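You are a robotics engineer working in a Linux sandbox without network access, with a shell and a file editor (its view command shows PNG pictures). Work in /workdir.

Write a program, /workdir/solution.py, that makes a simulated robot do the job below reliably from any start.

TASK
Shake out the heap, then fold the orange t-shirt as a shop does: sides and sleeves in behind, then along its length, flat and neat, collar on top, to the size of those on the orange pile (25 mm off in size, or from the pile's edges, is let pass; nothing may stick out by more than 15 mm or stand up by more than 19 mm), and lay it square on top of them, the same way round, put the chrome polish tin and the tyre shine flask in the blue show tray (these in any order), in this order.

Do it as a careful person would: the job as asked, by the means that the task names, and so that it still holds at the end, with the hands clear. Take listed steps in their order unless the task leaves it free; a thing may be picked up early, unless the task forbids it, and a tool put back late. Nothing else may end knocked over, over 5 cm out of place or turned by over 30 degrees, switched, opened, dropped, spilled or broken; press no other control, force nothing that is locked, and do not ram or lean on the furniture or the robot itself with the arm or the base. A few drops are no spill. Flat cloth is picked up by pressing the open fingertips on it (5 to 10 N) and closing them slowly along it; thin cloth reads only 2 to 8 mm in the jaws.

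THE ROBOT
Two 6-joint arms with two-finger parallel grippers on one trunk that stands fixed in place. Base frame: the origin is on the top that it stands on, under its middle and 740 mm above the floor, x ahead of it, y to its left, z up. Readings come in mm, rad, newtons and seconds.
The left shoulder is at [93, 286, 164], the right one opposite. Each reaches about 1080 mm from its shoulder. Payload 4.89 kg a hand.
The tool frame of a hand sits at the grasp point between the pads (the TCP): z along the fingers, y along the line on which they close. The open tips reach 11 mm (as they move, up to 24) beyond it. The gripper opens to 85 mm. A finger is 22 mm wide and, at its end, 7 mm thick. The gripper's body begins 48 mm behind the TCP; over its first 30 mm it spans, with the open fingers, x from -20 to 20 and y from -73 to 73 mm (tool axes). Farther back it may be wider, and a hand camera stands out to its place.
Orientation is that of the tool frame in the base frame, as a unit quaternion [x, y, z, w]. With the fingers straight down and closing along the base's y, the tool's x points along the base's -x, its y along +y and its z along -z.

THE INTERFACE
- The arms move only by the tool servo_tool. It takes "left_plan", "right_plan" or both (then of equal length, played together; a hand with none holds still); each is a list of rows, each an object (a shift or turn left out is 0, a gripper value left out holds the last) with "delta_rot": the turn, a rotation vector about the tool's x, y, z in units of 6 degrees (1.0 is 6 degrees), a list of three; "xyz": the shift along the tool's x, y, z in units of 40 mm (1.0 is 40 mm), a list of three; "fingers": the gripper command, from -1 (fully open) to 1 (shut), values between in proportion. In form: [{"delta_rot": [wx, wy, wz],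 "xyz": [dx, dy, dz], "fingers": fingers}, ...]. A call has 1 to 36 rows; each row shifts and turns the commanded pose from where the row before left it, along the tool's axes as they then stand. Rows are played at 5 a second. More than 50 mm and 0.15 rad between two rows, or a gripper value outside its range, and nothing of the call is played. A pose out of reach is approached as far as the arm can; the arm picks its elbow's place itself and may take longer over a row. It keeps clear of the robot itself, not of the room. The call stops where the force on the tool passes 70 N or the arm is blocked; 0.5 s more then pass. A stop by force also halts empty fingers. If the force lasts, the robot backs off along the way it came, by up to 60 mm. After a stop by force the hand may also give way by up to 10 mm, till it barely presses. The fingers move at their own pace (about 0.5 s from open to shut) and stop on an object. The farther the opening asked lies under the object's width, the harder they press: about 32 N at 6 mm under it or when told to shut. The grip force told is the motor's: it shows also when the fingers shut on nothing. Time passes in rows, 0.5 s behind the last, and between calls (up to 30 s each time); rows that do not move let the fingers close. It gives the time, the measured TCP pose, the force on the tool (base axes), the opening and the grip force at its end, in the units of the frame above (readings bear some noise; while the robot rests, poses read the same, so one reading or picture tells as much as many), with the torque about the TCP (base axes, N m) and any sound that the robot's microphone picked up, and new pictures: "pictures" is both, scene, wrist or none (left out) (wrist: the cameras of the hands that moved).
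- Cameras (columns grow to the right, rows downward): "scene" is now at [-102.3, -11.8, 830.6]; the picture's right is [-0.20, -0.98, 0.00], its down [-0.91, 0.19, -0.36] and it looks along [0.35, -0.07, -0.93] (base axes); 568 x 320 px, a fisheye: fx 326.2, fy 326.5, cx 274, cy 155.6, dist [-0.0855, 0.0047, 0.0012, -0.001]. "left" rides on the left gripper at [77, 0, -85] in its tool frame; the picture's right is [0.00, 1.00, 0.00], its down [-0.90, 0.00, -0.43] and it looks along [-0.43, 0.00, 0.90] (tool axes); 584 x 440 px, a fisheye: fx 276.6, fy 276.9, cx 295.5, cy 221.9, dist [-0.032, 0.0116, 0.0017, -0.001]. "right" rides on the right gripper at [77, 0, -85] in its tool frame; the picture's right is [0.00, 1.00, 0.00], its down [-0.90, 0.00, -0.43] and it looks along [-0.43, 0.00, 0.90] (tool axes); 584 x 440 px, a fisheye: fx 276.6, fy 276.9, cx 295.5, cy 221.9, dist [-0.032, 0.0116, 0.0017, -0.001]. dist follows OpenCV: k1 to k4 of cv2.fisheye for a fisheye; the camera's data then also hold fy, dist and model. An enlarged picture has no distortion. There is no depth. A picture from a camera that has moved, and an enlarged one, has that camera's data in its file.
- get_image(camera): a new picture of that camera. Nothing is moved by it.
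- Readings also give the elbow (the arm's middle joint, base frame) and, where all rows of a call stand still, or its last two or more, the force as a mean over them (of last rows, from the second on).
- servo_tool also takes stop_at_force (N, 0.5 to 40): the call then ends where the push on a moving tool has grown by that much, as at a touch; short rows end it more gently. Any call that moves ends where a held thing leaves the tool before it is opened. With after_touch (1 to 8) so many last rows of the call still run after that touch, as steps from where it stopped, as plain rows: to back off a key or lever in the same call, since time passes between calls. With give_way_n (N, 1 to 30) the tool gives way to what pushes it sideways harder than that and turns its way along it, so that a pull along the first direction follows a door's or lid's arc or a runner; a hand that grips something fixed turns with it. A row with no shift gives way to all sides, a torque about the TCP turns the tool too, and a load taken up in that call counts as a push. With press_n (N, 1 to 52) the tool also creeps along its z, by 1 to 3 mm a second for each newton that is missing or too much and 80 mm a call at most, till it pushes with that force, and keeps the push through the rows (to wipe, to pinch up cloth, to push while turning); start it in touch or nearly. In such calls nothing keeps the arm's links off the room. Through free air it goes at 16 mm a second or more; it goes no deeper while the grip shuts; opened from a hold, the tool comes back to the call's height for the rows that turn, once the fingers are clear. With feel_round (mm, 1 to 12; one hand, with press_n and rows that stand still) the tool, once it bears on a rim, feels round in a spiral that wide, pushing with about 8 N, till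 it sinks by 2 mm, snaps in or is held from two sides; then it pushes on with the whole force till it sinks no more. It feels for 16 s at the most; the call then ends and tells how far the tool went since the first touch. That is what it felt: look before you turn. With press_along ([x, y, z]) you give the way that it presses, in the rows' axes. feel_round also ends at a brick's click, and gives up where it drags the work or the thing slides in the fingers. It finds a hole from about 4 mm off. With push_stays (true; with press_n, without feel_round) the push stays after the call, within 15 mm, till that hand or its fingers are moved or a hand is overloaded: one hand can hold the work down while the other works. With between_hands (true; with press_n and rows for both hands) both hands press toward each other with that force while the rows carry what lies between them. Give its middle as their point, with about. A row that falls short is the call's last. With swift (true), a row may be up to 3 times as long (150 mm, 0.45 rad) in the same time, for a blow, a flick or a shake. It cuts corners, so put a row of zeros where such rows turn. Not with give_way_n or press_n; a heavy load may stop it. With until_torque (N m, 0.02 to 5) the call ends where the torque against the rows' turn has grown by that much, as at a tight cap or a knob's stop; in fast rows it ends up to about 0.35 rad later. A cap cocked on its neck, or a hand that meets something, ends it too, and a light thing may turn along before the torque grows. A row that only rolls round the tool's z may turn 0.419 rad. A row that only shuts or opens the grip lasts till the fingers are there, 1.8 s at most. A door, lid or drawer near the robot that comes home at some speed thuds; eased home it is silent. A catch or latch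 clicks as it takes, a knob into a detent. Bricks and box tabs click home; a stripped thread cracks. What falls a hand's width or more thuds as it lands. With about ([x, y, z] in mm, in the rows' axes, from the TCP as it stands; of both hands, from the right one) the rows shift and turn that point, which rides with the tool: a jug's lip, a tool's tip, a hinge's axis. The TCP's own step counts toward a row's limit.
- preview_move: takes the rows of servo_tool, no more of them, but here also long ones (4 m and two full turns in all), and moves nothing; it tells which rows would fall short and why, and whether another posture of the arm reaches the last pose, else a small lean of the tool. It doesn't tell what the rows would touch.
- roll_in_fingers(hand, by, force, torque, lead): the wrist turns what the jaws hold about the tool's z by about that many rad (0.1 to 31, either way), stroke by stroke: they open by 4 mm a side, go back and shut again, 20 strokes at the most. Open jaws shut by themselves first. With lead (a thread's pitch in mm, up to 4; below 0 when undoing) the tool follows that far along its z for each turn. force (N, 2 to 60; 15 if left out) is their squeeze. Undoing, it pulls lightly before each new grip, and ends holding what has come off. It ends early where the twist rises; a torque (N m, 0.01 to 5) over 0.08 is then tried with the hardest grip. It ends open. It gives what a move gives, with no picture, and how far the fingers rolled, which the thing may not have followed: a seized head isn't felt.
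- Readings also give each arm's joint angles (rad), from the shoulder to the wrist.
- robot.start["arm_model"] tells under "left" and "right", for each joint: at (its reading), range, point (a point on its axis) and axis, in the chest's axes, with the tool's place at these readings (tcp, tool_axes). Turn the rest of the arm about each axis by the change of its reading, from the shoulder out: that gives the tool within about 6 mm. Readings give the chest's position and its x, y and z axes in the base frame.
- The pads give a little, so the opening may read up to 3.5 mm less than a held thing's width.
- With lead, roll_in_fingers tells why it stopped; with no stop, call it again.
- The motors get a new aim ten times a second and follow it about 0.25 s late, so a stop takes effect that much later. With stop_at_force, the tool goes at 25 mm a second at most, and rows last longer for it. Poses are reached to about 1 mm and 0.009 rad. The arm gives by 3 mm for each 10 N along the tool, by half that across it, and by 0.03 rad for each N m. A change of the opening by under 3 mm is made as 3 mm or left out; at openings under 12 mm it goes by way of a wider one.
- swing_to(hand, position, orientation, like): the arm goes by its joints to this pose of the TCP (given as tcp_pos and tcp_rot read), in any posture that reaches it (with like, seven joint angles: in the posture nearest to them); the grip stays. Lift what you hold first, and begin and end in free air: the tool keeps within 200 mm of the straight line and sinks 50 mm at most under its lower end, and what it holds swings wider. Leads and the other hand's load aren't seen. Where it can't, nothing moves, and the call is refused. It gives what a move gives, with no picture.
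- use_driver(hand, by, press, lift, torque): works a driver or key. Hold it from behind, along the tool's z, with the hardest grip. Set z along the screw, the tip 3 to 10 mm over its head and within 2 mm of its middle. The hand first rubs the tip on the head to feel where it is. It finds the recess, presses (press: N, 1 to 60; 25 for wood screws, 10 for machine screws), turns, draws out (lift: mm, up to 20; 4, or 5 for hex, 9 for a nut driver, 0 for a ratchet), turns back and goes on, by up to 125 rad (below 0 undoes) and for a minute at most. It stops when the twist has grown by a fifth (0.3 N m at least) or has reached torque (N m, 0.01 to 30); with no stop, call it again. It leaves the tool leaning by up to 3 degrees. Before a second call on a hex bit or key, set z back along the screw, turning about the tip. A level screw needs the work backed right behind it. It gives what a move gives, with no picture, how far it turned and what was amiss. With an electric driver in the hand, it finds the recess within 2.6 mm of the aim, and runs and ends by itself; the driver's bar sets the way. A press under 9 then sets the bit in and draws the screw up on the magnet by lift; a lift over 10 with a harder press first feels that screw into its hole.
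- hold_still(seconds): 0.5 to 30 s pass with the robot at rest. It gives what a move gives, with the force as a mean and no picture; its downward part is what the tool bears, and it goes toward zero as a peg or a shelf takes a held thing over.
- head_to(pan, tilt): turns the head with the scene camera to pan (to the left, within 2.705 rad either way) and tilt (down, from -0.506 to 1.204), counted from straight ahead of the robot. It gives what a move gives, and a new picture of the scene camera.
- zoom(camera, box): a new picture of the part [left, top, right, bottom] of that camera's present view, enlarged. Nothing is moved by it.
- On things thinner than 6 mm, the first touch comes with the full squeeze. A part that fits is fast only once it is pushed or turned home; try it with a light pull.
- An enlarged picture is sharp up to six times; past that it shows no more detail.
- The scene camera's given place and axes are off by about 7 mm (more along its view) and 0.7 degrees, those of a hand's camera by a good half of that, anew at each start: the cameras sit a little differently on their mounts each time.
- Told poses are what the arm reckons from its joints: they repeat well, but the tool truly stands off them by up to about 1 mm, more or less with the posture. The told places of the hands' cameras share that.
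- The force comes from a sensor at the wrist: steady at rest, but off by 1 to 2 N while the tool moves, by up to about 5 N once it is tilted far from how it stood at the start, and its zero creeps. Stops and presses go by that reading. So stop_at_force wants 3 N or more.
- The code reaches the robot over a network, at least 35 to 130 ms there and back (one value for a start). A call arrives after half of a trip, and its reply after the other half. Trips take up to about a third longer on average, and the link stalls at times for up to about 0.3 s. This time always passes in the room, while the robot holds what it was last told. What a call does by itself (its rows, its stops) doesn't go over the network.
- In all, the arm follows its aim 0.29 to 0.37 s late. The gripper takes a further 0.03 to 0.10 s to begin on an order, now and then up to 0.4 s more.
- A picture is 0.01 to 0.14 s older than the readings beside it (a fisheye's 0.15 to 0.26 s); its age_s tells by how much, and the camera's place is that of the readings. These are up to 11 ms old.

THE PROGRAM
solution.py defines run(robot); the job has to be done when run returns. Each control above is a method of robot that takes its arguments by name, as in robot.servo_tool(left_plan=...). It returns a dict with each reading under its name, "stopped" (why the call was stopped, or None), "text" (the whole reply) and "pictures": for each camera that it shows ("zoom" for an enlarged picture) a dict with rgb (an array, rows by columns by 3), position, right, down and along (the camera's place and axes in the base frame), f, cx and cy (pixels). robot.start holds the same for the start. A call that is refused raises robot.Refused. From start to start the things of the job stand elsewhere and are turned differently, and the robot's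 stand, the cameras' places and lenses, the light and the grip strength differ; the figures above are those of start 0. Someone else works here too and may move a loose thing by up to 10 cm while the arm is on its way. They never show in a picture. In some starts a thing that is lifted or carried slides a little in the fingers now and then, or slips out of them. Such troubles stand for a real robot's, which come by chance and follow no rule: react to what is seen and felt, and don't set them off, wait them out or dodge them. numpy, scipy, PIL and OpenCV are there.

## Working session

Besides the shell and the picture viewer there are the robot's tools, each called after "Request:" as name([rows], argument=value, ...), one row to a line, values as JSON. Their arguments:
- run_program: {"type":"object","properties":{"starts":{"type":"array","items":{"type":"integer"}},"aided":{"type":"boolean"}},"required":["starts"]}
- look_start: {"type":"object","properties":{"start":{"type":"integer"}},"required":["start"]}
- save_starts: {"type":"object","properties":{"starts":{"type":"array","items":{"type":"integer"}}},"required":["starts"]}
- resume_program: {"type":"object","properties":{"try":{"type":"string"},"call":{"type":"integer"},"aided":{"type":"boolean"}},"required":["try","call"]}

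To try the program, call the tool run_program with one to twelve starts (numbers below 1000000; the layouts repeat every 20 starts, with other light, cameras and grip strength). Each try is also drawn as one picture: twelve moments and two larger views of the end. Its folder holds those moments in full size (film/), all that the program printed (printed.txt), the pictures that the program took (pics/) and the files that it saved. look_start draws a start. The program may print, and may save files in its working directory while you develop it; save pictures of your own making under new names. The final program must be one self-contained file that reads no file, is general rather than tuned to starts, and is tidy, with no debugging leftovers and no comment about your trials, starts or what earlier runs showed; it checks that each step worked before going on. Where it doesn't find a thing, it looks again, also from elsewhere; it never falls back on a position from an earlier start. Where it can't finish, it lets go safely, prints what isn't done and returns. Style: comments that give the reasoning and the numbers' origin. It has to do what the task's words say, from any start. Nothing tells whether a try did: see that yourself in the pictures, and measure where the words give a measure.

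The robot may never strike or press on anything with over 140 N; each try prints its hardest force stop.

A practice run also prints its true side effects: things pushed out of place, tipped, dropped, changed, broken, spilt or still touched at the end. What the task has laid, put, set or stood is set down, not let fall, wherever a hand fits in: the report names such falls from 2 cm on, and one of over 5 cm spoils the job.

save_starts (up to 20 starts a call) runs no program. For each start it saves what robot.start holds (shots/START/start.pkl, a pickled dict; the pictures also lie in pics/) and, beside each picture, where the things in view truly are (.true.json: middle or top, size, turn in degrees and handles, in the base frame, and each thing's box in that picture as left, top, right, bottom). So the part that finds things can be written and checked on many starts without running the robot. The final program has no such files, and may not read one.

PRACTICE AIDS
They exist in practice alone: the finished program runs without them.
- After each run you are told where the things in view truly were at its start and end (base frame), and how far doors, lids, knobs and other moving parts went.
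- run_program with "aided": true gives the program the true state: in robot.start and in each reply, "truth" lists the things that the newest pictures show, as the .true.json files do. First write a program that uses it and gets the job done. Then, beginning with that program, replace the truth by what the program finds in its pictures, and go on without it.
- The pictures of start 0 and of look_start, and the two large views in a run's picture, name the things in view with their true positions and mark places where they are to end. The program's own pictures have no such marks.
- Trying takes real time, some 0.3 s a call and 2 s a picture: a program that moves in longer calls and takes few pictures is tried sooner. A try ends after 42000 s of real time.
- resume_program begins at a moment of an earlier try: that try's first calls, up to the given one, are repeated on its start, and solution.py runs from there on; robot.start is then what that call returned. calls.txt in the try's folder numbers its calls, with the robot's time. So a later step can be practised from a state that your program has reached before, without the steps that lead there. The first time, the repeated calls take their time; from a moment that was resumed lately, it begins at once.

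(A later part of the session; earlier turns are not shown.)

```bash
cd /workdir && cat w/lib0.py w/lib1.py
```

```text
import time, pickle
_LOG=open('log.txt','w')
def print(*a,**k):
    _LOG.write(' '.join(str(x) for x in a)+'\n'); _LOG.flush()
import numpy as np
import cv2
from scipy.spatial.transform import Rotation as Rot

S2=np.sqrt(0.5)
def uv(u,v,z=0.0): return np.array([(u-v)*S2,(u+v)*S2,z])
def touv(p): return np.array([(p[0]+p[1])*S2,(p[1]-p[0])*S2,p[2]])
def unit(v):
    v=np.asarray(v,float); return v/np.linalg.norm(v)
def frame(z,y):
    z=unit(z); y=unit(np.asarray(y,float)-z*np.dot(y,z))
    return Rot.from_matrix(np.column_stack([np.cross(y,z),y,z]))
DOWN=Rot.from_quat([0,1,0,0])
def down(yaw=0.0,tilt=0.0,toward=None):
    R=Rot.from_rotvec([0,0,yaw])*DOWN
    if tilt:
        t=yaw if toward is None else toward
        R=Rot.from_rotvec(tilt*np.array([np.sin(t),-np.cos(t),0]))*R
    return R
def tip(w):
    return 24.3-(57-np.sqrt(57**2-(w/2-5.5)**2))
def rotm(a,t):
    K=np.array([[0,-a[2],a[1]],[a[2],0,-a[0]],[-a[1],a[0],0]])
    return np.eye(3)+np.sin(t)*K+(1-np.cos(t))*K@K
class Arm:
    J=[0,1,3,4,5,6]
    def __init__(s,m,chest):
        s.at=np.array(m['at'])[s.J]; s.rng=np.array(m['range'])[s.J]
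        s.pt=np.array(m['point'])[s.J]+chest; s.ax=np.array([unit(m['axis'][j]) for j in s.J])
        s.tcp=np.array(m['tcp'])+chest; s.R=np.array(m['tool_axes']).T
    def fk(s,q):
        R=np.eye(3); t=np.zeros(3); pts=[]; axs=[]
        for p,a,d in zip(s.pt,s.ax,q-s.at):
            pts.append(R@p+t); axs.append(R@a)
            M=rotm(a,d); t=R@(p-M@p)+t; R=R@M
        return R@s.tcp+t,R@s.R,np.array(pts),np.array(axs)
    def ik(s,p,R,q):
        q=np.array(q,float); M=R.as_matrix()
        for _ in range(40):
            t,A,pts,axs=s.fk(q)
            e=np.r_[p-t,300*Rot.from_matrix(M@A.T).as_rotvec()]
            if np.linalg.norm(e)<0.5: return q
            J=np.vstack([np.cross(axs,t-pts).T,300*axs.T])
            d=np.linalg.solve(J.T@J+100*np.eye(6),J.T@e)
            q=np.clip(q+d*min(1,0.5/np.abs(d).max()),s.rng[:,0]+0.03,s.rng[:,1]-0.03)
        return None

class Bot:
    def __init__(s, robot):
        s.r=robot; s.last=robot.start; s.n=0
        s.grip={h:1-2*min(85,robot.start[h+'_grip_width'])/85 if robot.start[h+'_gripper_force']<5 else 1 for h in('left','right')}
        s.log=[]; s.t0=time.time()
    def pos(s,h): return np.array(s.last[h+'_tcp_pos'],float)
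    def rot(s,h): return Rot.from_quat(s.last[h+'_tcp_rot'])
    def q(s,h): return np.array(s.last[h+'_joint angles'])[Arm.J]
    def truth(s,name='orange t-shirt'):
        return s.T.get(name)
    T={}
    def call(s,name,note='',**k):
        t=time.time()
        o=getattr(s.r,name)(**k); s.n+=1
        if 'left_tcp_pos' in o: s.last=o
        for th in reversed(o.get('truth') or []): s.T[th['name']]=th
        L=s.last
        print('%3d %-10s %-14s wall %5.1f t=%s L%s w%.1f F%s R%s w%.1f F%s %s'%(s.n,name,note,time.time()-t,o.get('time_s'),np.round(L['left_tcp_pos']).astype(int),L['left_grip_width'],L['left_contact_force'],np.round(L['right_tcp_pos']).astype(int),L['right_grip_width'],L['right_contact_force'],(o.get('stopped') or '')[:70]),flush=True)
        for l in o.get('text','').split('\n'):
            if 'reach' in l or 'sound' in l or 'short' in l or 'heard' in l: print('      !',l[:220])
        for th in o.get('truth') or []:
            if th['name']=='orange t-shirt': print('      T',th['own_corners'],th['neck'],th['lies_open'],th['top_z'])
        s.log.append((s.n,name,note,{k:v for k,v in o.items() if k!='pictures'}))
        pickle.dump(s.log,open('log.pkl','wb'))
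        return o
    def play(s,paths,note='',**k):
        """paths: hand -> list of (pos, rot, fingers or None), one a row."""
        n=max(len(p) for p in paths.values()); plans={}
        for h,path in paths.items():
            p0,R0=s.pos(h),s.rot(h); rows=[]
            for p,R,g in list(path)+[path[-1]]*(n-len(path)):
                row={'xyz':[float(x) for x in R0.inv().apply(p-p0)/40],'delta_rot':[float(x) for x in (R0.inv()*R).as_rotvec()/np.radians(6)]}
                if g is not None: row['fingers']=float(g); s.grip[h]=g
                rows.append(row); p0,R0=p,R
            plans[h+'_plan']=rows
        for i in range(0,n,36):
            kk=dict(k)
            if i+36<n: kk.pop('pictures',None)
            o=s.call('servo_tool',note,**{a:r[i:i+36] for a,r in plans.items()},**kk)
            if o['stopped']: break
        return o
    def move(s,goals,note='',step=48,turn=None,**k):
        """goals: hand -> list of waypoints (pos, rot[, fingers]); legs are played together."""
        turn=turn or (0.42 if step>50 else 0.145)
        if step>50: k['swift']=True
        goals={h:(g if isinstance(g,list) else [g]) for h,g in goals.items()}
        m=max(len(g) for g in goals.values())
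        cur={h:(s.pos(h),s.rot(h)) for h in goals}; paths={h:[] for h in goals}
        for i in range(m):
            leg={h:g[min(i,len(g)-1)] for h,g in goals.items()}
            n=1
            for h,g in leg.items():
                n=max(n,int(np.ceil(np.linalg.norm(np.array(g[0])-cur[h][0])/step)),int(np.ceil((cur[h][1].inv()*g[1]).magnitude()/turn)))
            for h,g in leg.items():
                p0,R0=cur[h]; w=(R0.inv()*g[1]).as_rotvec(); d=np.array(g[0],float)-p0
                for j in range(1,n+1):
                    paths[h].append((p0+d*j/n,R0*Rot.from_rotvec(w*j/n),g[2] if len(g)>2 else None))
                cur[h]=(p0+d,g[1])
        return s.play(paths,note,**k)
def gw(w): return 1-2*w/85
BASE={'left':np.array([60.,420,0]),'right':np.array([60.,-420,0])}
def azim(h,p):
    d=np.asarray(p)[:2]-BASE[h][:2]; return np.arctan2(d[1],d[0])
def aim(h,p,tilt,extra=0.0):
    return down(azim(h,p)+extra,np.radians(tilt))
def which(robot):
    p=np.round(robot.start['left_tcp_pos'][:2]); return STARTS[int(np.argmin([np.linalg.norm(p-np.array(q)) for q in STARTPOS]))]
def pinch(b,h,p,R,w=50,z0=8,force=7,note='pinch'):
    p=np.array(p,float)
    b.move({h:(np.array([p[0],p[1],tip(w)+z0+70]),R,gw(w))},note+' over',step=130)
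    b.move({h:(np.array([p[0],p[1],tip(w)+z0]),R)},note+' down',step=35)
    P,R=b.pos(h),b.rot(h)
    rows=[(P,R,None)]*3+[(P,R,gw(w*(1-i/3))) for i in (1,2,3)]
    return b.play({h:rows},note+' shut',press_n=force,pictures='wrist')
def shut(b,h,g=1,**k):
    return b.play({h:[(b.pos(h),b.rot(h),g)]},'fingers',**k)
def corners(b):
    return np.array(b.truth()['own_corners'])
STARTS=list(range(20))
STARTPOS= [[523, 396], [624, 342], [548, 304], [461, 524], [495, 264], [552, 251], [520, 293], [537, 335], [575, 407], [482, 287], [529, 187], [610, 331], [543, 307], [570, 378], [497, 261], [501, 252], [502, 250], [540, 152], [526, 390], [571, 359]]
# ---------------------------------------------------------------- poses
U=uv(1,0); V=uv(0,1); Z=np.array([0,0,1.])
def stretch_of(h,p,R):
    z=R.apply([0,0,1.]); W=np.asarray(p)-242*z-BASE[h]
    r=np.hypot(W[0],W[1])
    if r<140: return 0.0
    az=np.arctan2(W[1],W[0])+np.arcsin(134/r)*(1 if h=='left' else -1)
    a=np.array([-np.sin(az),np.cos(az),0]); f=np.array([np.cos(az),np.sin(az),0])
    w1=W-100*unit(np.cross(z,a))
    return np.hypot(w1@f,w1[2]-164)/817
def pose(h,p,yaw,along=None,lim=0.975):
    """Upright where the arm allows, else leaned just enough. along: lean only about the closing axis."""
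    p=np.asarray(p,float); az=azim(h,p); r=np.linalg.norm((p-BASE[h])[:2])
    def lean(to):
        if not along: return to
        return yaw if np.cos(to-yaw)>0 else yaw+np.pi
    if r<270:
        for t in range(0,50,2):
            R=down(yaw,np.radians(t),lean(az+np.pi))
            if np.linalg.norm((p-242*R.apply([0,0,1.])-BASE[h])[:2])>=(268 if p[2]<150 else 240): break
        if stretch_of(h,p,R)<=lim: return p,R
    best=None
    for t in range(0,100,2):
        R=down(yaw,np.radians(t),lean(az)); s=stretch_of(h,p,R)
        if s<=lim: return p,R
        if best is None or s<best[0]: best=(s,R)
    print('   far',h,touv(p).round(),best[0])
    return p,best[1]
# ---------------------------------------------------------------- pictures
def project(cam, P):
    d=np.asarray(P,float)-np.asarray(cam['position'],float)
    x=d@np.asarray(cam['right']); y=d@np.asarray(cam['down']); z=d@np.asarray(cam['along'])
    fy=cam.get('fy',cam['f'])
    if cam.get('model')=='fisheye':
        r=np.hypot(x,y)+1e-9; th=np.arctan2(r,z); k=cam['dist']; t2=th*th
        td=th*(1+t2*(k[0]+t2*(k[1]+t2*(k[2]+t2*k[3]))))
        u=cam['f']*td*x/r+cam['cx']; v=fy*td*y/r+cam['cy']; bad=th>1.35
    else:
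        u=cam['f']*x/z+cam['cx']; v=fy*y/z+cam['cy']; bad=z<=0
    return np.stack([np.where(bad,-1e4,u),v],-1)
RES=2.0; U0,U1,V0,V1=60,1160,-600,400
def topmap(cam,z=3):
    A,B=np.meshgrid(np.arange(U1,U0,-RES),np.arange(V1,V0,-RES),indexing='ij')
    p=project(cam,np.stack([(A-B)*S2,(A+B)*S2,A*0+z],-1)).astype(np.float32)
    return cv2.remap(cam['rgb'],p[...,0],p[...,1],cv2.INTER_LINEAR)
def px(p):
    q=touv(np.r_[p[:2],0]); return np.array([(V1-q[1])/RES,(U1-q[0])/RES])
def unpx(c):
    c=np.asarray(c,float); a=U1-c[...,1]*RES; b=V1-c[...,0]*RES
    return np.stack([(a-b)*S2,(a+b)*S2,0*a],-1)
def orange(im):
    f=cv2.GaussianBlur(im,(3,3),0).astype(np.float32)+1
    r=f[...,1]/f[...,0]; sel=(r>0.85)&(f[...,0]>50); sel[:150]=False; sel[:,:80]=False; sel[:,400:]=False
    grey=np.median(f[sel],0); f=f/grey
    return ((f[...,1]/f[...,0]<0.68)&(f[...,2]/f[...,0]<0.5)).astype(np.uint8)
class View:
    def __init__(s,b,cam,name):
        s.im=topmap(cam); m=orange(s.im)
        m[:,int((V1-b.edge+4)/RES):]=0; m[:,:int((V1-b.edge-805)/RES)]=0
        t=b.pile; c=np.array(t['centre']); a=np.radians(t['yaw']); d=np.array([np.cos(a),np.sin(a),0]); e=np.array([-d[1],d[0],0])
        cp=cam['position']; pts=[]
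        for z in (0,40):
            for i,j in((1,1),(1,-1),(-1,-1),(-1,1)):
                q=c+150*i*d+192*j*e; q[2]=z; pts.append(px(cp+(q-cp)*(cp[2]-3)/(cp[2]-z)))
        cv2.fillConvexPoly(m,cv2.convexHull(np.array(pts).astype(np.int32)),0)
        m=cv2.morphologyEx(m,cv2.MORPH_OPEN,np.ones((3,3),np.uint8))
        cs,_=cv2.findContours(m,cv2.RETR_EXTERNAL,cv2.CHAIN_APPROX_NONE); c=max(cs,key=cv2.contourArea)
        s.m=np.zeros_like(m); cv2.drawContours(s.m,[c],-1,1,-1); s.out=unpx(c[:,0]); s.c=c
        s.mid=unpx(np.argwhere(s.m)[:,::-1].mean(0)); s.name=name
    def inside(s,p):
        c=np.round(px(p)).astype(int)
        return 0<=c[1]<s.m.shape[0] and 0<=c[0]<s.m.shape[1] and s.m[c[1],c[0]]>0
    def end(s,p,d):
        p=np.array(p,float); p[2]=0
        while s.inside(p+d): p=p+d
        return p
    def inward(s,p,dist,r=45):
        P=unpx(np.argwhere(s.m)[:,::-1]); q=P[np.linalg.norm(P-p,axis=1)<r].mean(0)
        return p+unit(q-p)*dist
    def save(s,*pts):
        im=s.im[:,:,::-1].copy(); cv2.drawContours(im,[s.c],-1,(0,255,0),1)
        for p in pts: cv2.circle(im,tuple(int(x) for x in px(p)),4,(255,0,0),-1)
        cv2.imwrite('v_%s.png'%s.name,im)
YAW={'left':np.radians(-45),'right':np.radians(135)}
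def look(b,name):
    g={}
    for h in ('left','right'):
        p=b.pos(h); g[h]=[(np.array([p[0],p[1],max(p[2],200)]),b.rot(h),gw(85))]
    g['left']+=[pose('left',uv(500,-130,400),0),(uv(500,-130,630),down(np.pi/4))]
    g['right']+=[pose('right',uv(250,-480,350),np.pi/2),(uv(60,-480,400),down(np.pi/2))]
    o=b.move(g,'look '+name,step=140,pictures='wrist')
    o=b.call('hold_still',seconds=0.5)
    cam=b.call('get_image',camera='left')['pictures']['left']
    b.call('zoom',camera='left',box=[146,0,446,300])
    b.nv+=1
    return View(b,cam,'%02d_%s'%(b.nv,name))
def pinch2(b,at,w=45,z0=6,force=7,note='pinch',pre=2,steps=3):
    """at: hand -> (point, yaw)"""
    over={}; low={}
    for h,(p,yaw) in at.items():
        p,R=pose(h,np.r_[p[:2],25],yaw,along=True,lim=0.985); z=R.apply([0,0,1.]); t=np.arccos(-z[2])
        p=np.r_[p[:2],z0+tip(w)*np.cos(t)+11*np.sin(t)]
        if t>0.01: p[:2]-=unit(z[:2])*(tip(w)*np.sin(t)-11*np.cos(t)*min(1,t/0.3))
        print('  pinch',h,touv(p).round(),'tilt',np.degrees(t).round())
        mid=(b.pos(h)+p)/2; mid[2]=max(b.pos(h)[2]*0.6,280)
        over[h]=[pose(h,mid,yaw)+(gw(w),),(p+[0,0,130],R),(p+[0,0,70],R)]; low[h]=(p,R)
    b.move(over,note+' over',step=130,pictures='wrist')
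    b.move(low,note+' down',step=40)
    rows={h:[(b.pos(h),b.rot(h),None)]*pre+[(b.pos(h),b.rot(h),gw(w*(1-i/steps))) for i in range(1,steps+1)] for h in at}
    return b.play(rows,note+' shut',press_n=force)
def carry(b,way,yaws,note,step=48,**k):
    """way: list of dicts hand -> point"""
    return b.move({h:[pose(h,w[h],yaws[h] if not isinstance(yaws,list) else yaws[i][h]) for i,w in enumerate(way)] for h in way[0]},note,step=step,**k)
def release(b,hands,w=40,away=None):
    g={}
    for h in hands:
        p,R=b.pos(h),b.rot(h); a=np.zeros(3) if away is None else away
        g[h]=[(p+[0,0,1],R,gw(w)),(p+[0,0,2],R,gw(w)),(p+[0,0,4],R,gw(w)),(p+a+[0,0,30],R,None),(p+a+[0,0,75],R,None)]
    return b.play(g,'release')
```

```bash
cd /workdir && cat w/e4.py; cat w/dry.py
```

```text
def line_lay(b,vw):
    o=vw.out; p=o[np.argmax(np.linalg.norm(o-vw.mid,axis=1))]; q=vw.inward(p,18); vw.save(q)
    a=np.arctan2(*(q-p)[1::-1]); a=(a+np.radians(110))%np.pi-np.radians(110)
    pinch2(b,{'left':(q,a)},w=70,z0=16,force=6)
    A=uv(b.u0+190,b.edge+70); B=uv(b.u0+350,b.edge+770); d=unit(B-A); y=YAW['left']
    mid=uv(b.u0+250,b.edge+250)
    way=[q+200*Z,mid+600*Z,mid+880*Z]
    carry(b,[{'left':w} for w in way],[{'left':a},{'left':y},{'left':y}],'lift',step=90)
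    P,R=b.pos('left'),b.rot('left')
    b.play({'left':[(P-90*Z,R,None),(P-90*Z,R,None),(P,R,None),(P,R,None)]*2},'shake',swift=True,pictures='scene')
    way=[A+850*Z,A+780*Z]+[A+d*s+(780-s)*Z for s in (120,260,450,720)]+[A+d*745+35*Z]
    carry(b,[{'left':w} for w in way],{'left':y},'line',step=70)
    release(b,['left'],60)
def diagonal(b,vw):
    o=vw.out; d=unit(uv(0.22,1)); pL=o[np.argmax(o@d)]; pR=o[np.argmin(o@d)]
    qL,qR=vw.inward(pL,18),vw.inward(pR,18); vw.save(qL,qR); s=np.linalg.norm(qL-qR); print('line',s)
    pinch2(b,{'left':(qL,np.radians(-57)),'right':(qR,np.radians(123))},w=60,z0=10)
    s=max(s+25,735)
    e=uv(np.cos(0.35),np.sin(0.35)); g=uv(np.sin(0.35),-np.cos(0.35)); sh=uv(b.u0+190,b.edge+550)
    R0=sh-385*e
    y0={'left':np.radians(-57),'right':np.radians(123)}; y1={'left':np.radians(-105),'right':np.radians(75)}
    def two(t,z): return {'right':R0+g*t+z*Z,'left':R0+s*e+g*t+z*Z}
    way=[{'left':qL+250*Z-20*d,'right':qR+250*Z+20*d},{'left':uv(b.u0+430,b.edge+660,560),'right':uv(b.u0-20,b.edge+180,560)},two(0,540)]
    carry(b,way,[y0,{'left':np.radians(-85),'right':np.radians(100)},y1],'diag up',step=80,pictures='scene')
    way=[two(-20,470),two(220,230),{'right':uv(b.u0+90,b.edge+110,120),'left':uv(b.u0+520,b.edge+380,110)},{'right':uv(b.u0+130,b.edge+50,35),'left':uv(b.u0+440,b.edge+300,45)}]
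    carry(b,way,y1,'diag lay',step=55)
    release(b,['left','right'],60)
def side_lay(b,vw,par):
    T=b.truth(); C=np.array(T['own_corners'])*[1,1,0]; neck=np.array(T['neck'])*[1,1,0]
    k=int(np.argmin([np.linalg.norm(C[i]-uv(b.u0+130,b.edge+50)) for i in (0,1)])); S=C[3-k]
    o=vw.out; t=S+150*unit(neck-S); t=t+unit(t-vw.mid)*20
    pL=o[np.argmin(np.linalg.norm(o-t,axis=1))]; pR=o[np.argmin(np.linalg.norm(o-C[k],axis=1))]
    qL,qR=vw.inward(pL,15),vw.inward(pR,18); vw.save(qL,qR); print('side',k,np.linalg.norm(qL-qR))
    pinch2(b,{'left':(qL,YAW['left']),'right':(qR,YAW['right'])},w=par['w'],z0=8)
    s=par['span']; vR=b.edge+25
    def two(u,z): return {'right':uv(b.u0+u,vR,z),'left':uv(b.u0+u,vR+s,z)}
    carry(b,[{'left':qL+200*Z,'right':qR+200*Z},two(250,640)],YAW,'side up',step=90,pictures='scene')
    b.call('zoom',camera='scene',box=[150,0,470,320])
    if k==0: way=[two(330,580),two(450,460),two(440,440),two(230,230),two(30,35),two(10,28)]
    else: way=[two(130,580),two(20,460),two(30,440),two(230,240),two(420,50),two(450,35)]
    carry(b,way,YAW,'side lay',step=55)
    release(b,['left','right'],50)
def tuck(b,qL,qR,out,shift,par,yaws=YAW,H=230,note='tuck'):
    pinch2(b,{'left':(qL,yaws['left']),'right':(qR,yaws['right'])},w=par['tw'],z0=6,force=par['f'],note=note)
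    d=unit(qL-qR)*par['pull']/2
    def two(t,z,f=1): return {'right':qR-d*f+out*t+z*Z,'left':qL+d*f+out*t+z*Z}
    way=[two(-30,70,0.5),two(-(H-40),H+20),two(-(H-60),H+10),two(-20,55),two(shift,32),two(shift,26)]
    carry(b,way[:2],yaws,note+' up',step=48,pictures='both')
    carry(b,way[2:],yaws,note+' lay',step=40,pictures='wrist')
    release(b,['left','right'],35)
def run(robot):
    b=Bot(robot); n=which(robot); print('start',n); b.nv=0
    for th in robot.start['truth']: b.T[th['name']]=th
    b.edge=-490+{0:50,3:100}.get(n,0); b.u0=290-{0:50,16:50,10:100,17:100}.get(n,0)
    par={1:dict(w=45,span=550,tw=40,f=7,pull=10),2:dict(w=45,span=560,tw=55,f=7,pull=10),5:dict(w=55,span=540,tw=30,f=9,pull=15),
         6:dict(w=45,span=550,tw=40,f=9,pull=10),9:dict(w=55,span=560,tw=55,f=5,pull=5),13:dict(w=45,span=550,tw=70,f=7,pull=10)}[n]
    b.call('head_to',pan=0.45,tilt=0.62)
    b.move({'left':(uv(850,0,450),down(np.pi/4))},step=120,pictures='wrist'); b.pile=b.T['folded orange t-shirt']
    line_lay(b,look(b,'heap'))
    diagonal(b,look(b,'line'))
    side_lay(b,look(b,'diag'),par)
    vw=look(b,'flat')
    T=b.truth(); C=np.array(T['own_corners'])*[1,1,0]; neck=np.array(T['neck'])*[1,1,0]
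    if T['lies_open']<0.6: vw.save(); return
    m=(C[0]+C[1])/2; y=unit(neck-m); x=np.array([y[1],-y[0],0]); c=m+300*y
    qL=vw.end(c-140*x,y)-16*y; qR=vw.end(c-140*x,-y)+16*y; vw.save(qL,qR)
    tuck(b,qL,qR,-x,min(60,(qL+qR)@U/2-b.u0-40),par,note='near')
    vw=look(b,'near')
    e=np.array([vw.end(vw.mid+y*t,-x) for t in (-200,-150,-100,100,150,200)]); y=unit(e[3:].mean(0)-e[:3].mean(0)); x=np.array([y[1],-y[0],0]); c=e.mean(0)+279*x
    qL=vw.end(c,y)-16*y; qR=vw.end(c,-y)+16*y; vw.save(qL,qR)
    tuck(b,qL,qR,x,20,par,note='far')
    vw=look(b,'far')
    top=np.max(vw.out@y); c=vw.mid+y*(top-361-vw.mid@y)
    qL=vw.end(c,x)-16*x; qR=vw.end(c,-x)+16*x; vw.save(qL,qR)
    ys={'left':np.radians(45),'right':np.radians(45)}
    pinch2(b,{'left':(qL,ys['left']),'right':(qR,ys['right'])},w=max(50,par['tw']),z0=12,force=par['f'],note='len')
    def two(t,z): return {'right':qR-3*x-y*t+z*Z,'left':qL+3*x-y*t+z*Z}
    carry(b,[two(-30,80),two(-130,200),two(-130,310)],ys,'len up',pictures='both')
    carry(b,[two(-110,300),two(120,65),two(150,38)],ys,'len lay',step=40,pictures='wrist')
    release(b,['left','right'],40)
    look(b,'packet').save()
# kinematic dry run: a fake robot that follows the rows with IK and serves stored pictures
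import sys,pickle,os,numpy as np
sys.path.insert(0,'/workdir/w')
from geo import loadpic
from scipy.spatial.transform import Rotation as Rot
os.makedirs('/tmp/dry',exist_ok=True); os.chdir('/tmp/dry')
S={}; exec(open('/workdir/solution.py').read(),S)
class Fake:
    def __init__(s,n,pics):
        s.start=pickle.load(open(f'/workdir/shots/{n}/start.pkl','rb')); s.st=dict(s.start); s.pics=pics
        s.arm={h:S['Arm'](s.start['arm_model'][h],np.array(s.start['chest position'])) for h in('left','right')}
        s.q={h:s.arm[h].at.copy() for h in s.arm}; s.t=0; s.k=0
        s.start['truth']=[{'name':'folded orange t-shirt','centre':[649,654,29],'yaw':59},{'name':'orange t-shirt','own_corners':[[552,-127,0],[876,198,0],[617,631,0],[119,133,0]],'neck':[270,480,0],'lies_open':1,'top_z':3}]
    def servo_tool(s,left_plan=None,right_plan=None,swift=False,**k):
        s.k+=1
        for h,pl in(('left',left_plan),('right',right_plan)):
            if not pl: continue
            p=np.array(s.st[h+'_tcp_pos']); R=Rot.from_quat(s.st[h+'_tcp_rot'])
            for i,r in enumerate(pl):
                d=np.array(r['xyz'])*40; w=np.array(r['delta_rot'])*np.radians(6); f=3 if swift else 1
                assert np.linalg.norm(d)<=50*f and np.linalg.norm(w)<=.15*f,(d,w)
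                p=p+R.apply(d); R=R*Rot.from_rotvec(w); q=s.arm[h].ik(p,R,s.q[h])
                if q is None: S['print']('   IKFAIL',h,i,S['touv'](p).round(),s.q[h].round(2))
                else:
                    if np.abs(q-s.q[h]).max()>0.6: S['print']('   JUMP',h,i,(q-s.q[h]).round(2))
                    s.q[h]=q
            s.st[h+'_tcp_pos']=list(p); s.st[h+'_tcp_rot']=list(R.as_quat())
        s.t+=0.2*len(left_plan or right_plan)+.6; s.st['time_s']=round(s.t,1)
        return dict(s.st,text='')
    def hold_still(s,**k): return dict(s.st,text='')
    head_to=hold_still
    def zoom(s,**k): return {}
    def get_image(s,camera): return {'pictures':{camera:s.pics.pop(0) if len(s.pics)>1 else s.pics[0]}}
if __name__=='__main__':
    f=Fake(1,[loadpic(p) for p in sys.argv[1:]])
    S['run'](f)
```

```bash
cd /workdir && cat /tmp/m.py; cat w/geo.py; cat w/show.py; cat sim/cl.py sim/ops.py; ls runs/007_start6 runs/007_start6/pics | head -120
```

```text
import sys,glob,cv2,numpy as np
sys.path.insert(0,'/workdir/w')
from geo import *
a=[]
for s in sys.argv[2:]:
    for f in sorted(glob.glob(f'/workdir/runs/{sys.argv[1]}_start{s}/v_*.png'))[1:]:
        im=cv2.imread(f)[130:500,20:480]; im=cv2.resize(im,None,fx=0.68,fy=0.68,interpolation=cv2.INTER_AREA)
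        cv2.putText(im,s+' '+f.split('/')[-1][2:-4],(4,14),0,0.45,(0,255,0),1); a.append(im)
cv2.imwrite('/workdir/w/t.png',tile(a,6))
import numpy as np, cv2, json, pickle
def project(cam, P):
    d=np.asarray(P,float)-np.asarray(cam['position'],float)
    x=d@np.asarray(cam['right']); y=d@np.asarray(cam['down']); z=d@np.asarray(cam['along'])
    fy=cam.get('fy',cam['f'])
    if cam.get('model')=='fisheye':
        r=np.hypot(x,y)+1e-9; th=np.arctan2(r,z); k=cam['dist']; t2=th*th
        td=th*(1+t2*(k[0]+t2*(k[1]+t2*(k[2]+t2*k[3]))))
        u=cam['f']*td*x/r+cam['cx']; v=fy*td*y/r+cam['cy']
        bad=th>1.35
    else:
        u=cam['f']*x/z+cam['cx']; v=fy*y/z+cam['cy']; bad=z<=0
    u=np.where(bad,-1e4,u)
    return np.stack([u,v],-1)
def topdown(cam,x0=-700,x1=1300,y0=-900,y1=1100,res=2.5,z=0):
    xs=np.arange(x1,x0,-res); ys=np.arange(y1,y0,-res)
    X,Y=np.meshgrid(xs,ys,indexing='ij')
    uv=project(cam,np.stack([X,Y,X*0+z],-1)).astype(np.float32)
    return cv2.remap(cam['rgb'],uv[...,0],uv[...,1],cv2.INTER_LINEAR)
def grid(im,x1=1300,y1=1100,res=2.5,step=200):
    h,w=im.shape[:2]
    for x in range(-2000,2000,step):
        r=int((x1-x)/res)
        if 0<=r<h: cv2.line(im,(0,r),(w,r),(0,255,255),1); cv2.putText(im,str(x),(2,r-2),0,0.4,(0,255,255),1)
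    for y in range(-2000,2000,step):
        c=int((y1-y)/res)
        if 0<=c<w: cv2.line(im,(c,0),(c,h),(0,255,255),1); cv2.putText(im,str(y),(c+2,12),0,0.4,(0,255,255),1)
    return im
def loadpic(p):
    cam=json.load(open(p[:-4]+'.json')); cam['rgb']=cv2.imread(p)[:,:,::-1].copy(); return cam
S2=np.sqrt(.5)
def uvmap(cam,u0=0,u1=1150,v0=-600,v1=400,res=2.5,z=0):
    us=np.arange(u1,u0,-res); vs=np.arange(v1,v0,-res)
    U,V=np.meshgrid(us,vs,indexing='ij')
    p=project(cam,np.stack([(U-V)*S2,(U+V)*S2,U*0+z],-1)).astype(np.float32)
    return cv2.remap(cam['rgb'],p[...,0],p[...,1],cv2.INTER_LINEAR)
def tile(a,cols):
    h=max(x.shape[0] for x in a); w=max(x.shape[1] for x in a); rows=(len(a)+cols-1)//cols
    W=np.zeros((rows*h,cols*w,3),np.uint8)
    for i,x in enumerate(a): W[i//cols*h:i//cols*h+x.shape[0],i%cols*w:i%cols*w+x.shape[1]]=x
    return W
def label(im,t):
    im=np.ascontiguousarray(im); cv2.putText(im,str(t),(30,30),0,0.6,(0,255,0),2); return im
import sys,glob,os
sys.path.insert(0,'/workdir/w')
from geo import *
# show.py run_dir pattern... -> w/t.png
d=sys.argv[1]; a=[]
sc=float(os.environ.get('SC',1)); cols=int(os.environ.get('COLS',3))
for pat in sys.argv[2:]:
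    for f in sorted(glob.glob(f'/workdir/runs/{d}/{pat}')):
        im=cv2.imread(f); im=cv2.resize(im,None,fx=sc,fy=sc,interpolation=cv2.INTER_AREA)
        cv2.putText(im,f.split('/')[3][:12]+' '+os.path.basename(f)[:-4],(4,14),0,0.45,(0,255,0),1); a.append(im)
cv2.imwrite('/workdir/w/t.png',tile(a,cols))
"""Rough own cloth model (mm, s, unit vertex mass) to screen fold paths."""
import numpy as np, cv2, time, scipy.sparse as sp, pickle
from scipy.spatial import Delaunay, cKDTree
from scipy.spatial.transform import Rotation as Rot
G=9810.
HALF=[(229,0),(229,415),(291,395),(352,515),(85,650),(75,665),(40,648)]
POLY=np.array(HALF+[(0,645)]+[(-x,y) for x,y in HALF[::-1]],np.float32)
def mesh(h):
    B=[]
    for a,b in zip(POLY,np.roll(POLY,-1,0)):
        n=max(1,int(round(np.linalg.norm(b-a)/h))); B+=[a+(b-a)*i/n for i in range(n)]
    I=[(x,y+(i%2)*h/2) for i,x in enumerate(np.arange(-30,31)*h*0.866) for y in np.arange(0,50)*h]
    I=[p for p in I if cv2.pointPolygonTest(POLY,(float(p[0]),float(p[1])),True)>0.55*h]
    P=np.vstack([B,I]).astype(float); rs=np.random.RandomState(0)
    T=Delaunay(P+rs.randn(*P.shape)*0.01).simplices
    def ar(t): a,b=P[t[1]]-P[t[0]],P[t[2]]-P[t[0]]; return abs(a[0]*b[1]-a[1]*b[0])/2
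    return P,np.array([t for t in T if cv2.pointPolygonTest(POLY,tuple(map(float,P[t].mean(0))),True)>1 and ar(t)>10])
def dot(a,b): return np.einsum('ij,ij->i',a,b)
def cross(a,b): return np.stack([a[:,1]*b[:,2]-a[:,2]*b[:,1],a[:,2]*b[:,0]-a[:,0]*b[:,2],a[:,0]*b[:,1]-a[:,1]*b[:,0]],1)
class Sim:
    def __init__(s,h=17,c=16,mu=0.6,muc=0.5,th=3.5,k=6e5,dt=6e-4):
        s.P,s.T=P,T=mesh(h); n=s.n=len(P); s.h=h; s.mu,s.muc,s.th,s.k,s.dt=mu,muc,th,k,dt
        E={}
        for t in T:
            for i in range(3): E.setdefault(tuple(sorted((t[i],t[(i+1)%3]))),[]).append(t[(i+2)%3])
        e=np.array(list(E)); s.e=e; m=len(e); s.L=np.linalg.norm(P[e[:,0]]-P[e[:,1]],axis=1)
        s.D=sp.csr_matrix((np.r_[np.ones(m),-np.ones(m)],(np.r_[np.arange(m),np.arange(m)],np.r_[e[:,0],e[:,1]])),(m,n)); s.Dt=s.D.T.tocsr()
        def cot(o,a,b): a,b=P[a]-P[o],P[b]-P[o]; return a@b/abs(a[0]*b[1]-a[1]*b[0])
        rows=[];cols=[];vals=[];r=0
        for (a,b),o in E.items():
            if len(o)<2: continue
            c1,c2,c3,c4=cot(a,b,o[0]),cot(a,b,o[1]),cot(b,a,o[0]),cot(b,a,o[1])
            l2=((P[a]-P[b])**2).sum(); A=l2/2*(1/(c1+c3)+1/(c2+c4))
            K=np.array([c3+c4,c1+c2,-c1-c3,-c2-c4])*np.sqrt(1/A)
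            rows+=[r]*4; cols+=[a,b,o[0],o[1]]; vals+=list(K); r+=1
        K=sp.csr_matrix((vals,(rows,cols)),(r,n)); area=cv2.contourArea(POLY)/n
        s.Q=(K.T@K).tocsr()*(G/area*c**3)
        s.X=np.c_[P,np.full(n,1.5)]; s.V=np.zeros((n,3)); s.boxes=[]; s.grips={}; s.t=0; s.shots=[]
        s.cen=P[T].mean(1); s.age=99; s.sgn={}
    def broad(s):
        X=s.X; C=X[s.T].mean(1); M=cKDTree(X).sparse_distance_matrix(cKDTree(C),s.h*0.62+s.th+6,output_type='ndarray')
        i,j=M['i'],M['j']; ok=((s.P[i]-s.cen[j])**2).sum(1)>(1.9*s.h)**2; i,j=i[ok],j[ok]
        t=s.T[j]; a=X[t[:,0]]; e1=X[t[:,1]]-a; e2=X[t[:,2]]-a; N=cross(e1,e2); A=np.sqrt(dot(N,N))+1e-9; N/=A[:,None]; d=X[i]-a
        w1=dot(cross(d,e2),N)/A; w2=dot(cross(e1,d),N)/A; W=np.stack([1-w1-w2,w1,w2],1); h=dot(d,N)
        ok=(W.min(1)>-0.2)&(np.abs(h)<s.th+7); i,j,t,N,W,h=i[ok],j[ok],t[ok],N[ok],W[ok],h[ok]
        W=np.maximum(W,0); W/=W.sum(1)[:,None]; key=i*10000+j; sg=np.sign(h)
        if len(s.sgn) and len(s.sgn[0]):
            k0,s0=s.sgn; p=np.clip(np.searchsorted(k0,key),0,len(k0)-1); old=(k0[p]==key)&(np.abs(h)<s.th*0.7); sg=np.where(old,s0[p],sg)
        o=np.argsort(key); s.sgn=(key[o],sg[o]); s.N=N*sg[:,None]; m=len(i); r=np.arange(m)
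        s.C=sp.csr_matrix((np.r_[np.ones(m),-W.T.ravel()],(np.tile(r,4),np.r_[i,t.T.ravel()])),(m,s.n)); s.Ct=s.C.T.tocsr(); s.age=0
    def sub(s):
        X,V,dt=s.X,s.V,s.dt
        if s.age>=8: s.broad()
        s.age+=1
        d=s.D@X; l=np.sqrt(dot(d,d)); d/=l[:,None]
        F=-(s.Dt@(d*(s.k*(l-s.L)+120*dot(s.D@V,d))[:,None]))-s.Q@(X+0.0005*V); F[:,2]-=G; F-=3.0*V
        if s.C.shape[0]:
            pen=s.th-dot(s.C@X,s.N); rv=s.C@V; vn=dot(rv,s.N); fn=np.where(pen>0,np.maximum(0,3e4*pen-40*vn),0)
            vt=rv-vn[:,None]*s.N; sp_=np.sqrt(dot(vt,vt))+1e-9
            F+=s.Ct@(s.N*fn[:,None]-vt*(np.minimum(s.muc*fn/sp_,220))[:,None])
        V+=F*dt
        z=X[:,2]+V[:,2]*dt; floor=np.full(s.n,1.5); 
        for (x0,x1,y0,y1,top) in s.boxes:
            g=np.stack([X[:,0]-x0,x1-X[:,0],X[:,1]-y0,y1-X[:,1]],1); k=g.argmin(1); ins=g.min(1)
            on=(ins>0)&(X[:,2]>top-3); floor[on]=top+1.5
            side=(ins>0)&~on; 
            if side.any():
                nn=np.array([[-1,0,0],[1,0,0],[0,-1,0],[0,1,0.]])[k[side]]; X[side]+=nn*ins[side,None]; V[side]-=nn*np.minimum(0,dot(V[side],nn))[:,None]
        J=np.maximum(0,floor-z)/dt; V[:,2]+=np.minimum(J,300+np.maximum(0,-V[:,2])); vt=np.hypot(V[:,0],V[:,1])+1e-9
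        V[:,:2]*=np.maximum(0,1-s.mu*J/vt)[:,None]
        for g in s.grips.values(): V[g['i']]=(g['goal']-X[g['i']])/dt
        X+=V*dt; s.t+=dt
    def wait(s,t):
        for g in s.grips.values(): g['goal']=s.X[g['i']].copy()
        for _ in range(int(t/s.dt)): s.sub()
    def pinch(s,spec,w=45,top_only=False):
        """spec: name -> (xy, closing direction angle). Folds what lies between the tips up into a ridge."""
        for h,(p,a) in spec.items():
            y=np.array([np.cos(a),np.sin(a),0]); x=np.array([-y[1],y[0],0]); p=np.array([p[0],p[1],0.]); d=s.X-p
            i=np.where((np.abs(d@x)<12)&(np.abs(d@y)<w/2))[0]; z0=s.X[i,2].min(); b=d[i]@y; dz=np.minimum(s.X[i,2]-z0,12); p[2]=z0
            tgt=p+np.outer(d[i]@x,x)+np.outer(np.sign(b)*np.minimum(np.abs(b),2+dz*0.8),y); tgt[:,2]=z0+dz+(w/2-np.abs(b))*0.9
            s.grips[h]=dict(i=i,a=s.X[i].copy(),b=tgt,p=p,R=Rot.identity(),loc=tgt-p)
        n=int(0.4/s.dt)
        for k in range(1,n+1):
            for g in s.grips.values():
                if 'a' in g: g['goal']=g['a']+(g['b']-g['a'])*k/n
            s.sub()
        for g in s.grips.values(): g.pop('a',None)
    def clamp(s,spec,r=14):
        for h,p in spec.items():
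            i=np.where(np.abs(s.X[:,:2]-p[:2]).max(1)<r)[0]; p=np.array([p[0],p[1],s.X[i,2].min()])
            s.grips[h]=dict(i=i,p=p,R=Rot.identity(),loc=s.X[i]-p,goal=s.X[i].copy())
    def move(s,goal,speed=240,rot=None):
        p0={h:s.grips[h]['p'].copy() for h in goal}; R0={h:s.grips[h]['R'] for h in goal}
        n=max(1,int(max(max(np.linalg.norm(np.array(goal[h])-p0[h]) for h in goal)/speed,0.15)/s.dt)); A={}
        for h in goal:
            g=s.grips[h]; R1=R0[h] if rot is None else (rot[h] if isinstance(rot,dict) else rot); w=(R1*R0[h].inv()).as_rotvec()
            A[h]=(Rot.from_rotvec(np.outer(np.arange(1,n+1)/n,w))*R0[h]).as_matrix(); g['R']=R1
        for k in range(n):
            for h in goal:
                g=s.grips[h]; g['p']=p0[h]+(np.array(goal[h])-p0[h])*(k+1)/n; g['goal']=g['p']+g['loc']@A[h][k].T
            s.sub()
    def release(s,t=0.7): s.grips={}; s.wait(t)
    def at(s,x,y): return s.X[np.argmin(((s.P-[x,y])**2).sum(1))]
    def save(s,f): pickle.dump((s.X,s.V,s.sgn),open(f,'wb'))
    def load(s,f): s.X,s.V,s.sgn=pickle.load(open(f,'rb')); s.age=99; s.grips={}
    def draw(s,text='',az=0,el=90,c=None,sc=0.55,size=(400,400)):
        az,el=np.radians([az,el]); f=np.array([-np.sin(az)*np.cos(el),np.cos(az)*np.cos(el),-np.sin(el)]); r=np.array([np.cos(az),np.sin(az),0]); d=np.cross(f,r)
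        c=(s.X.max(0)+s.X.min(0))/2 if c is None else np.array(c,float); im=np.full((size[1],size[0],3),150,np.uint8)
        pr=lambda X:(np.stack([(X-c)@r*sc+size[0]/2,(X-c)@d*sc+size[1]/2],-1)*16).astype(np.int32)
        for (x0,x1,y0,y1,top) in s.boxes: cv2.polylines(im,[pr(np.array([[x0,y0,top],[x1,y0,top],[x1,y1,top],[x0,y1,top]],float))],True,(0,0,0),1,cv2.LINE_AA,4)
        Q=pr(s.X); t=s.X[s.T]; N=cross(t[:,1]-t[:,0],t[:,2]-t[:,0]); N/=np.linalg.norm(N,axis=1)[:,None]
        a,b=s.P[s.T[:,1]]-s.P[s.T[:,0]],s.P[s.T[:,2]]-s.P[s.T[:,0]]; N*=np.sign(a[:,0]*b[:,1]-a[:,1]*b[:,0])[:,None]; Lt=-f+0.6*r-0.5*d; Lt/=np.linalg.norm(Lt)
        for j in np.argsort(-(t.mean(1)@f)):
            front=N[j]@f<0; col=np.array([40,120,250] if front else [230,150,60.])
            if abs(s.cen[j,0])>229: col=col*[1,1.5,1]
            cv2.fillConvexPoly(im,Q[s.T[j]],tuple(map(float,np.clip(col*(0.3+0.7*abs(N[j]@Lt)),0,255))),8,4)
        for g in s.grips.values(): cv2.circle(im,tuple(map(int,pr(g['p'])//16)),4,(0,0,0),-1)
        cv2.putText(im,text,(4,14),0,0.45,(0,0,0),1); s.shots.append(im)
    def info(s):
        e=np.ptp(s.X,axis=0); return '%dx%d top %d mean %d'%(e[0],e[1],s.X[:,2].max(),s.X[:,2].mean())
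def sheet(a,cols,f='/workdir/w/t.png'):
    h,w=a[0].shape[:2]; W=np.zeros(((len(a)+cols-1)//cols*h,cols*w,3),np.uint8)
    for i,x in enumerate(a): W[i//cols*h:i//cols*h+h,i%cols*w:i%cols*w+w]=x
    cv2.imwrite(f,W)
from cl import *
Z=np.array([0,0,1.]); X=np.array([1.,0,0]); Y=np.array([0,1.,0])
def tuck(s,sg,xf,w=40,H=225,over=30):
    L=s.at(sg*xf,612)[:2].copy(); R=s.at(sg*xf,15)[:2].copy(); L[0]=R[0]=s.at(0,300)[0]+sg*xf
    s.pinch({'L':(L,0),'R':(R,0)},w); o=sg*X; L=s.grips['L']['p']+5*Y; R=s.grips['R']['p']-5*Y
    two=lambda t,z:{'L':L+o*t+z*Z,'R':R+o*t+z*Z}
    s.move(two(-30,45)); s.move(two(-(H-35),H)); s.move(two(-20,30)); s.move(two(over,4)); s.release()
def edges(s,y):
    m=np.abs(s.X[:,1]-y)<12; return s.X[m,0].min(),s.X[m,0].max()
def arc(s,a,b,hf=0.42,n=8,speed=240,zend=6,rot=None):
    """a,b: hand->point; half-ellipse"""
    for i in range(1,n+1):
        t=np.pi*i/n
        s.move({h:a[h]+(b[h]-a[h])*(1-np.cos(t))/2+Z*(np.sin(t)*hf*np.linalg.norm(b[h]-a[h])+zend*i/n) for h in a},speed)
def side_over(s,sg,xf=139,loop=22):
    x0=s.at(0,300)[0]; tip=s.at(sg*335,505).copy(); hem=s.at(sg*215,14).copy()
    s.pinch({'L':(tip[:2],0),'R':(hem[:2],0)},40); a={h:s.grips[h]['p'].copy() for h in 'LR'}
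    b={h:np.array([x0+sg*(2*xf+loop)-(a[h][0]-x0),a[h][1],a[h][2]]) for h in a}
    arc(s,a,b,zend=10); s.release()
def press(s,spec,layers,r=(13,13),z0=0,depth=99):
    """press a patch flat and clamp it"""
    top=z0+1.5+(layers-1)*s.th+1; n=int(0.35/s.dt)
    for k in range(n):
        for p in spec.values():
            m=(np.abs(s.X[:,0]-p[0])<r[0]+4)&(np.abs(s.X[:,1]-p[1])<r[1]+4); c=top+max(0,40*(1-k/n*1.3))
            z=s.X[:,2]+s.V[:,2]*s.dt; o=m&(z>c); s.V[o,2]=np.maximum((c-s.X[o,2])/s.dt,-250); s.V[o,:2]*=0.5
        s.sub()
    for h,p in spec.items():
        i=np.where((np.abs(s.X[:,0]-p[0])<r[0])&(np.abs(s.X[:,1]-p[1])<r[1]))[0]; q=np.array([p[0],p[1],z0+1.5])
        s.grips[h]=dict(i=i,p=q,R=Rot.identity(),loc=s.X[i]-q,goal=s.X[i].copy())
    return {h:s.grips[h]['p'].copy() for h in spec}
def rx(d): return Rot.from_euler('x',d,degrees=True)
def ry(d): return Rot.from_euler('y',d,degrees=True)
runs/007_start6:
calls.txt
film
film.png
log.pkl
log.txt
pics
printed.txt
solution.py
v_01_heap.png
v_02_line.png
v_03_diag.png
v_04_flat.png
v_05_near.png
v_06_far.png
v_07_packet.png

runs/007_start6/pics:
000_left.json
000_left.png
000_right.json
000_right.png
000_scene.json
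000_scene.png
001_scene.json
001_scene.png
002_left.json
002_left.png
003_left.json
003_left.png
003_right.json
003_right.png
006_left.json
006_left.png
007_zoom.json
007_zoom.png
008_left.json
008_left.png
013_scene.json
013_scene.png
017_left.json
017_left.png
017_right.json
017_right.png
019_left.json
019_left.png
020_zoom.json
020_zoom.png
021_left.json
021_left.png
021_right.json
021_right.png
025_scene.json
025_scene.png
029_left.json
029_left.png
029_right.json
029_right.png
031_left.json
031_left.png
032_zoom.json
032_zoom.png
033_left.json
033_left.png
033_right.json
033_right.png
037_scene.json
037_scene.png
038_zoom.json
038_zoom.png
042_left.json
042_left.png
042_right.json
042_right.png
044_left.json
044_left.png
045_zoom.json
045_zoom.png
046_left.json
046_left.png
046_right.json
046_right.png
051_left.json
051_left.png
051_right.json
051_right.png
051_scene.json
051_scene.png
052_left.json
052_left.png
052_right.json
052_right.png
054_left.json
054_left.png
054_right.json
054_right.png
057_left.json
057_left.png
058_zoom.json
058_zoom.png
059_left.json
059_left.png
059_right.json
059_right.png
063_left.json
063_left.png
063_right.json
063_right.png
063_scene.json
063_scene.png
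064_left.json
064_left.png
064_right.json
064_right.png
066_left.json
066_left.png
066_right.json
066_right.png
069_left.json
069_left.png
```

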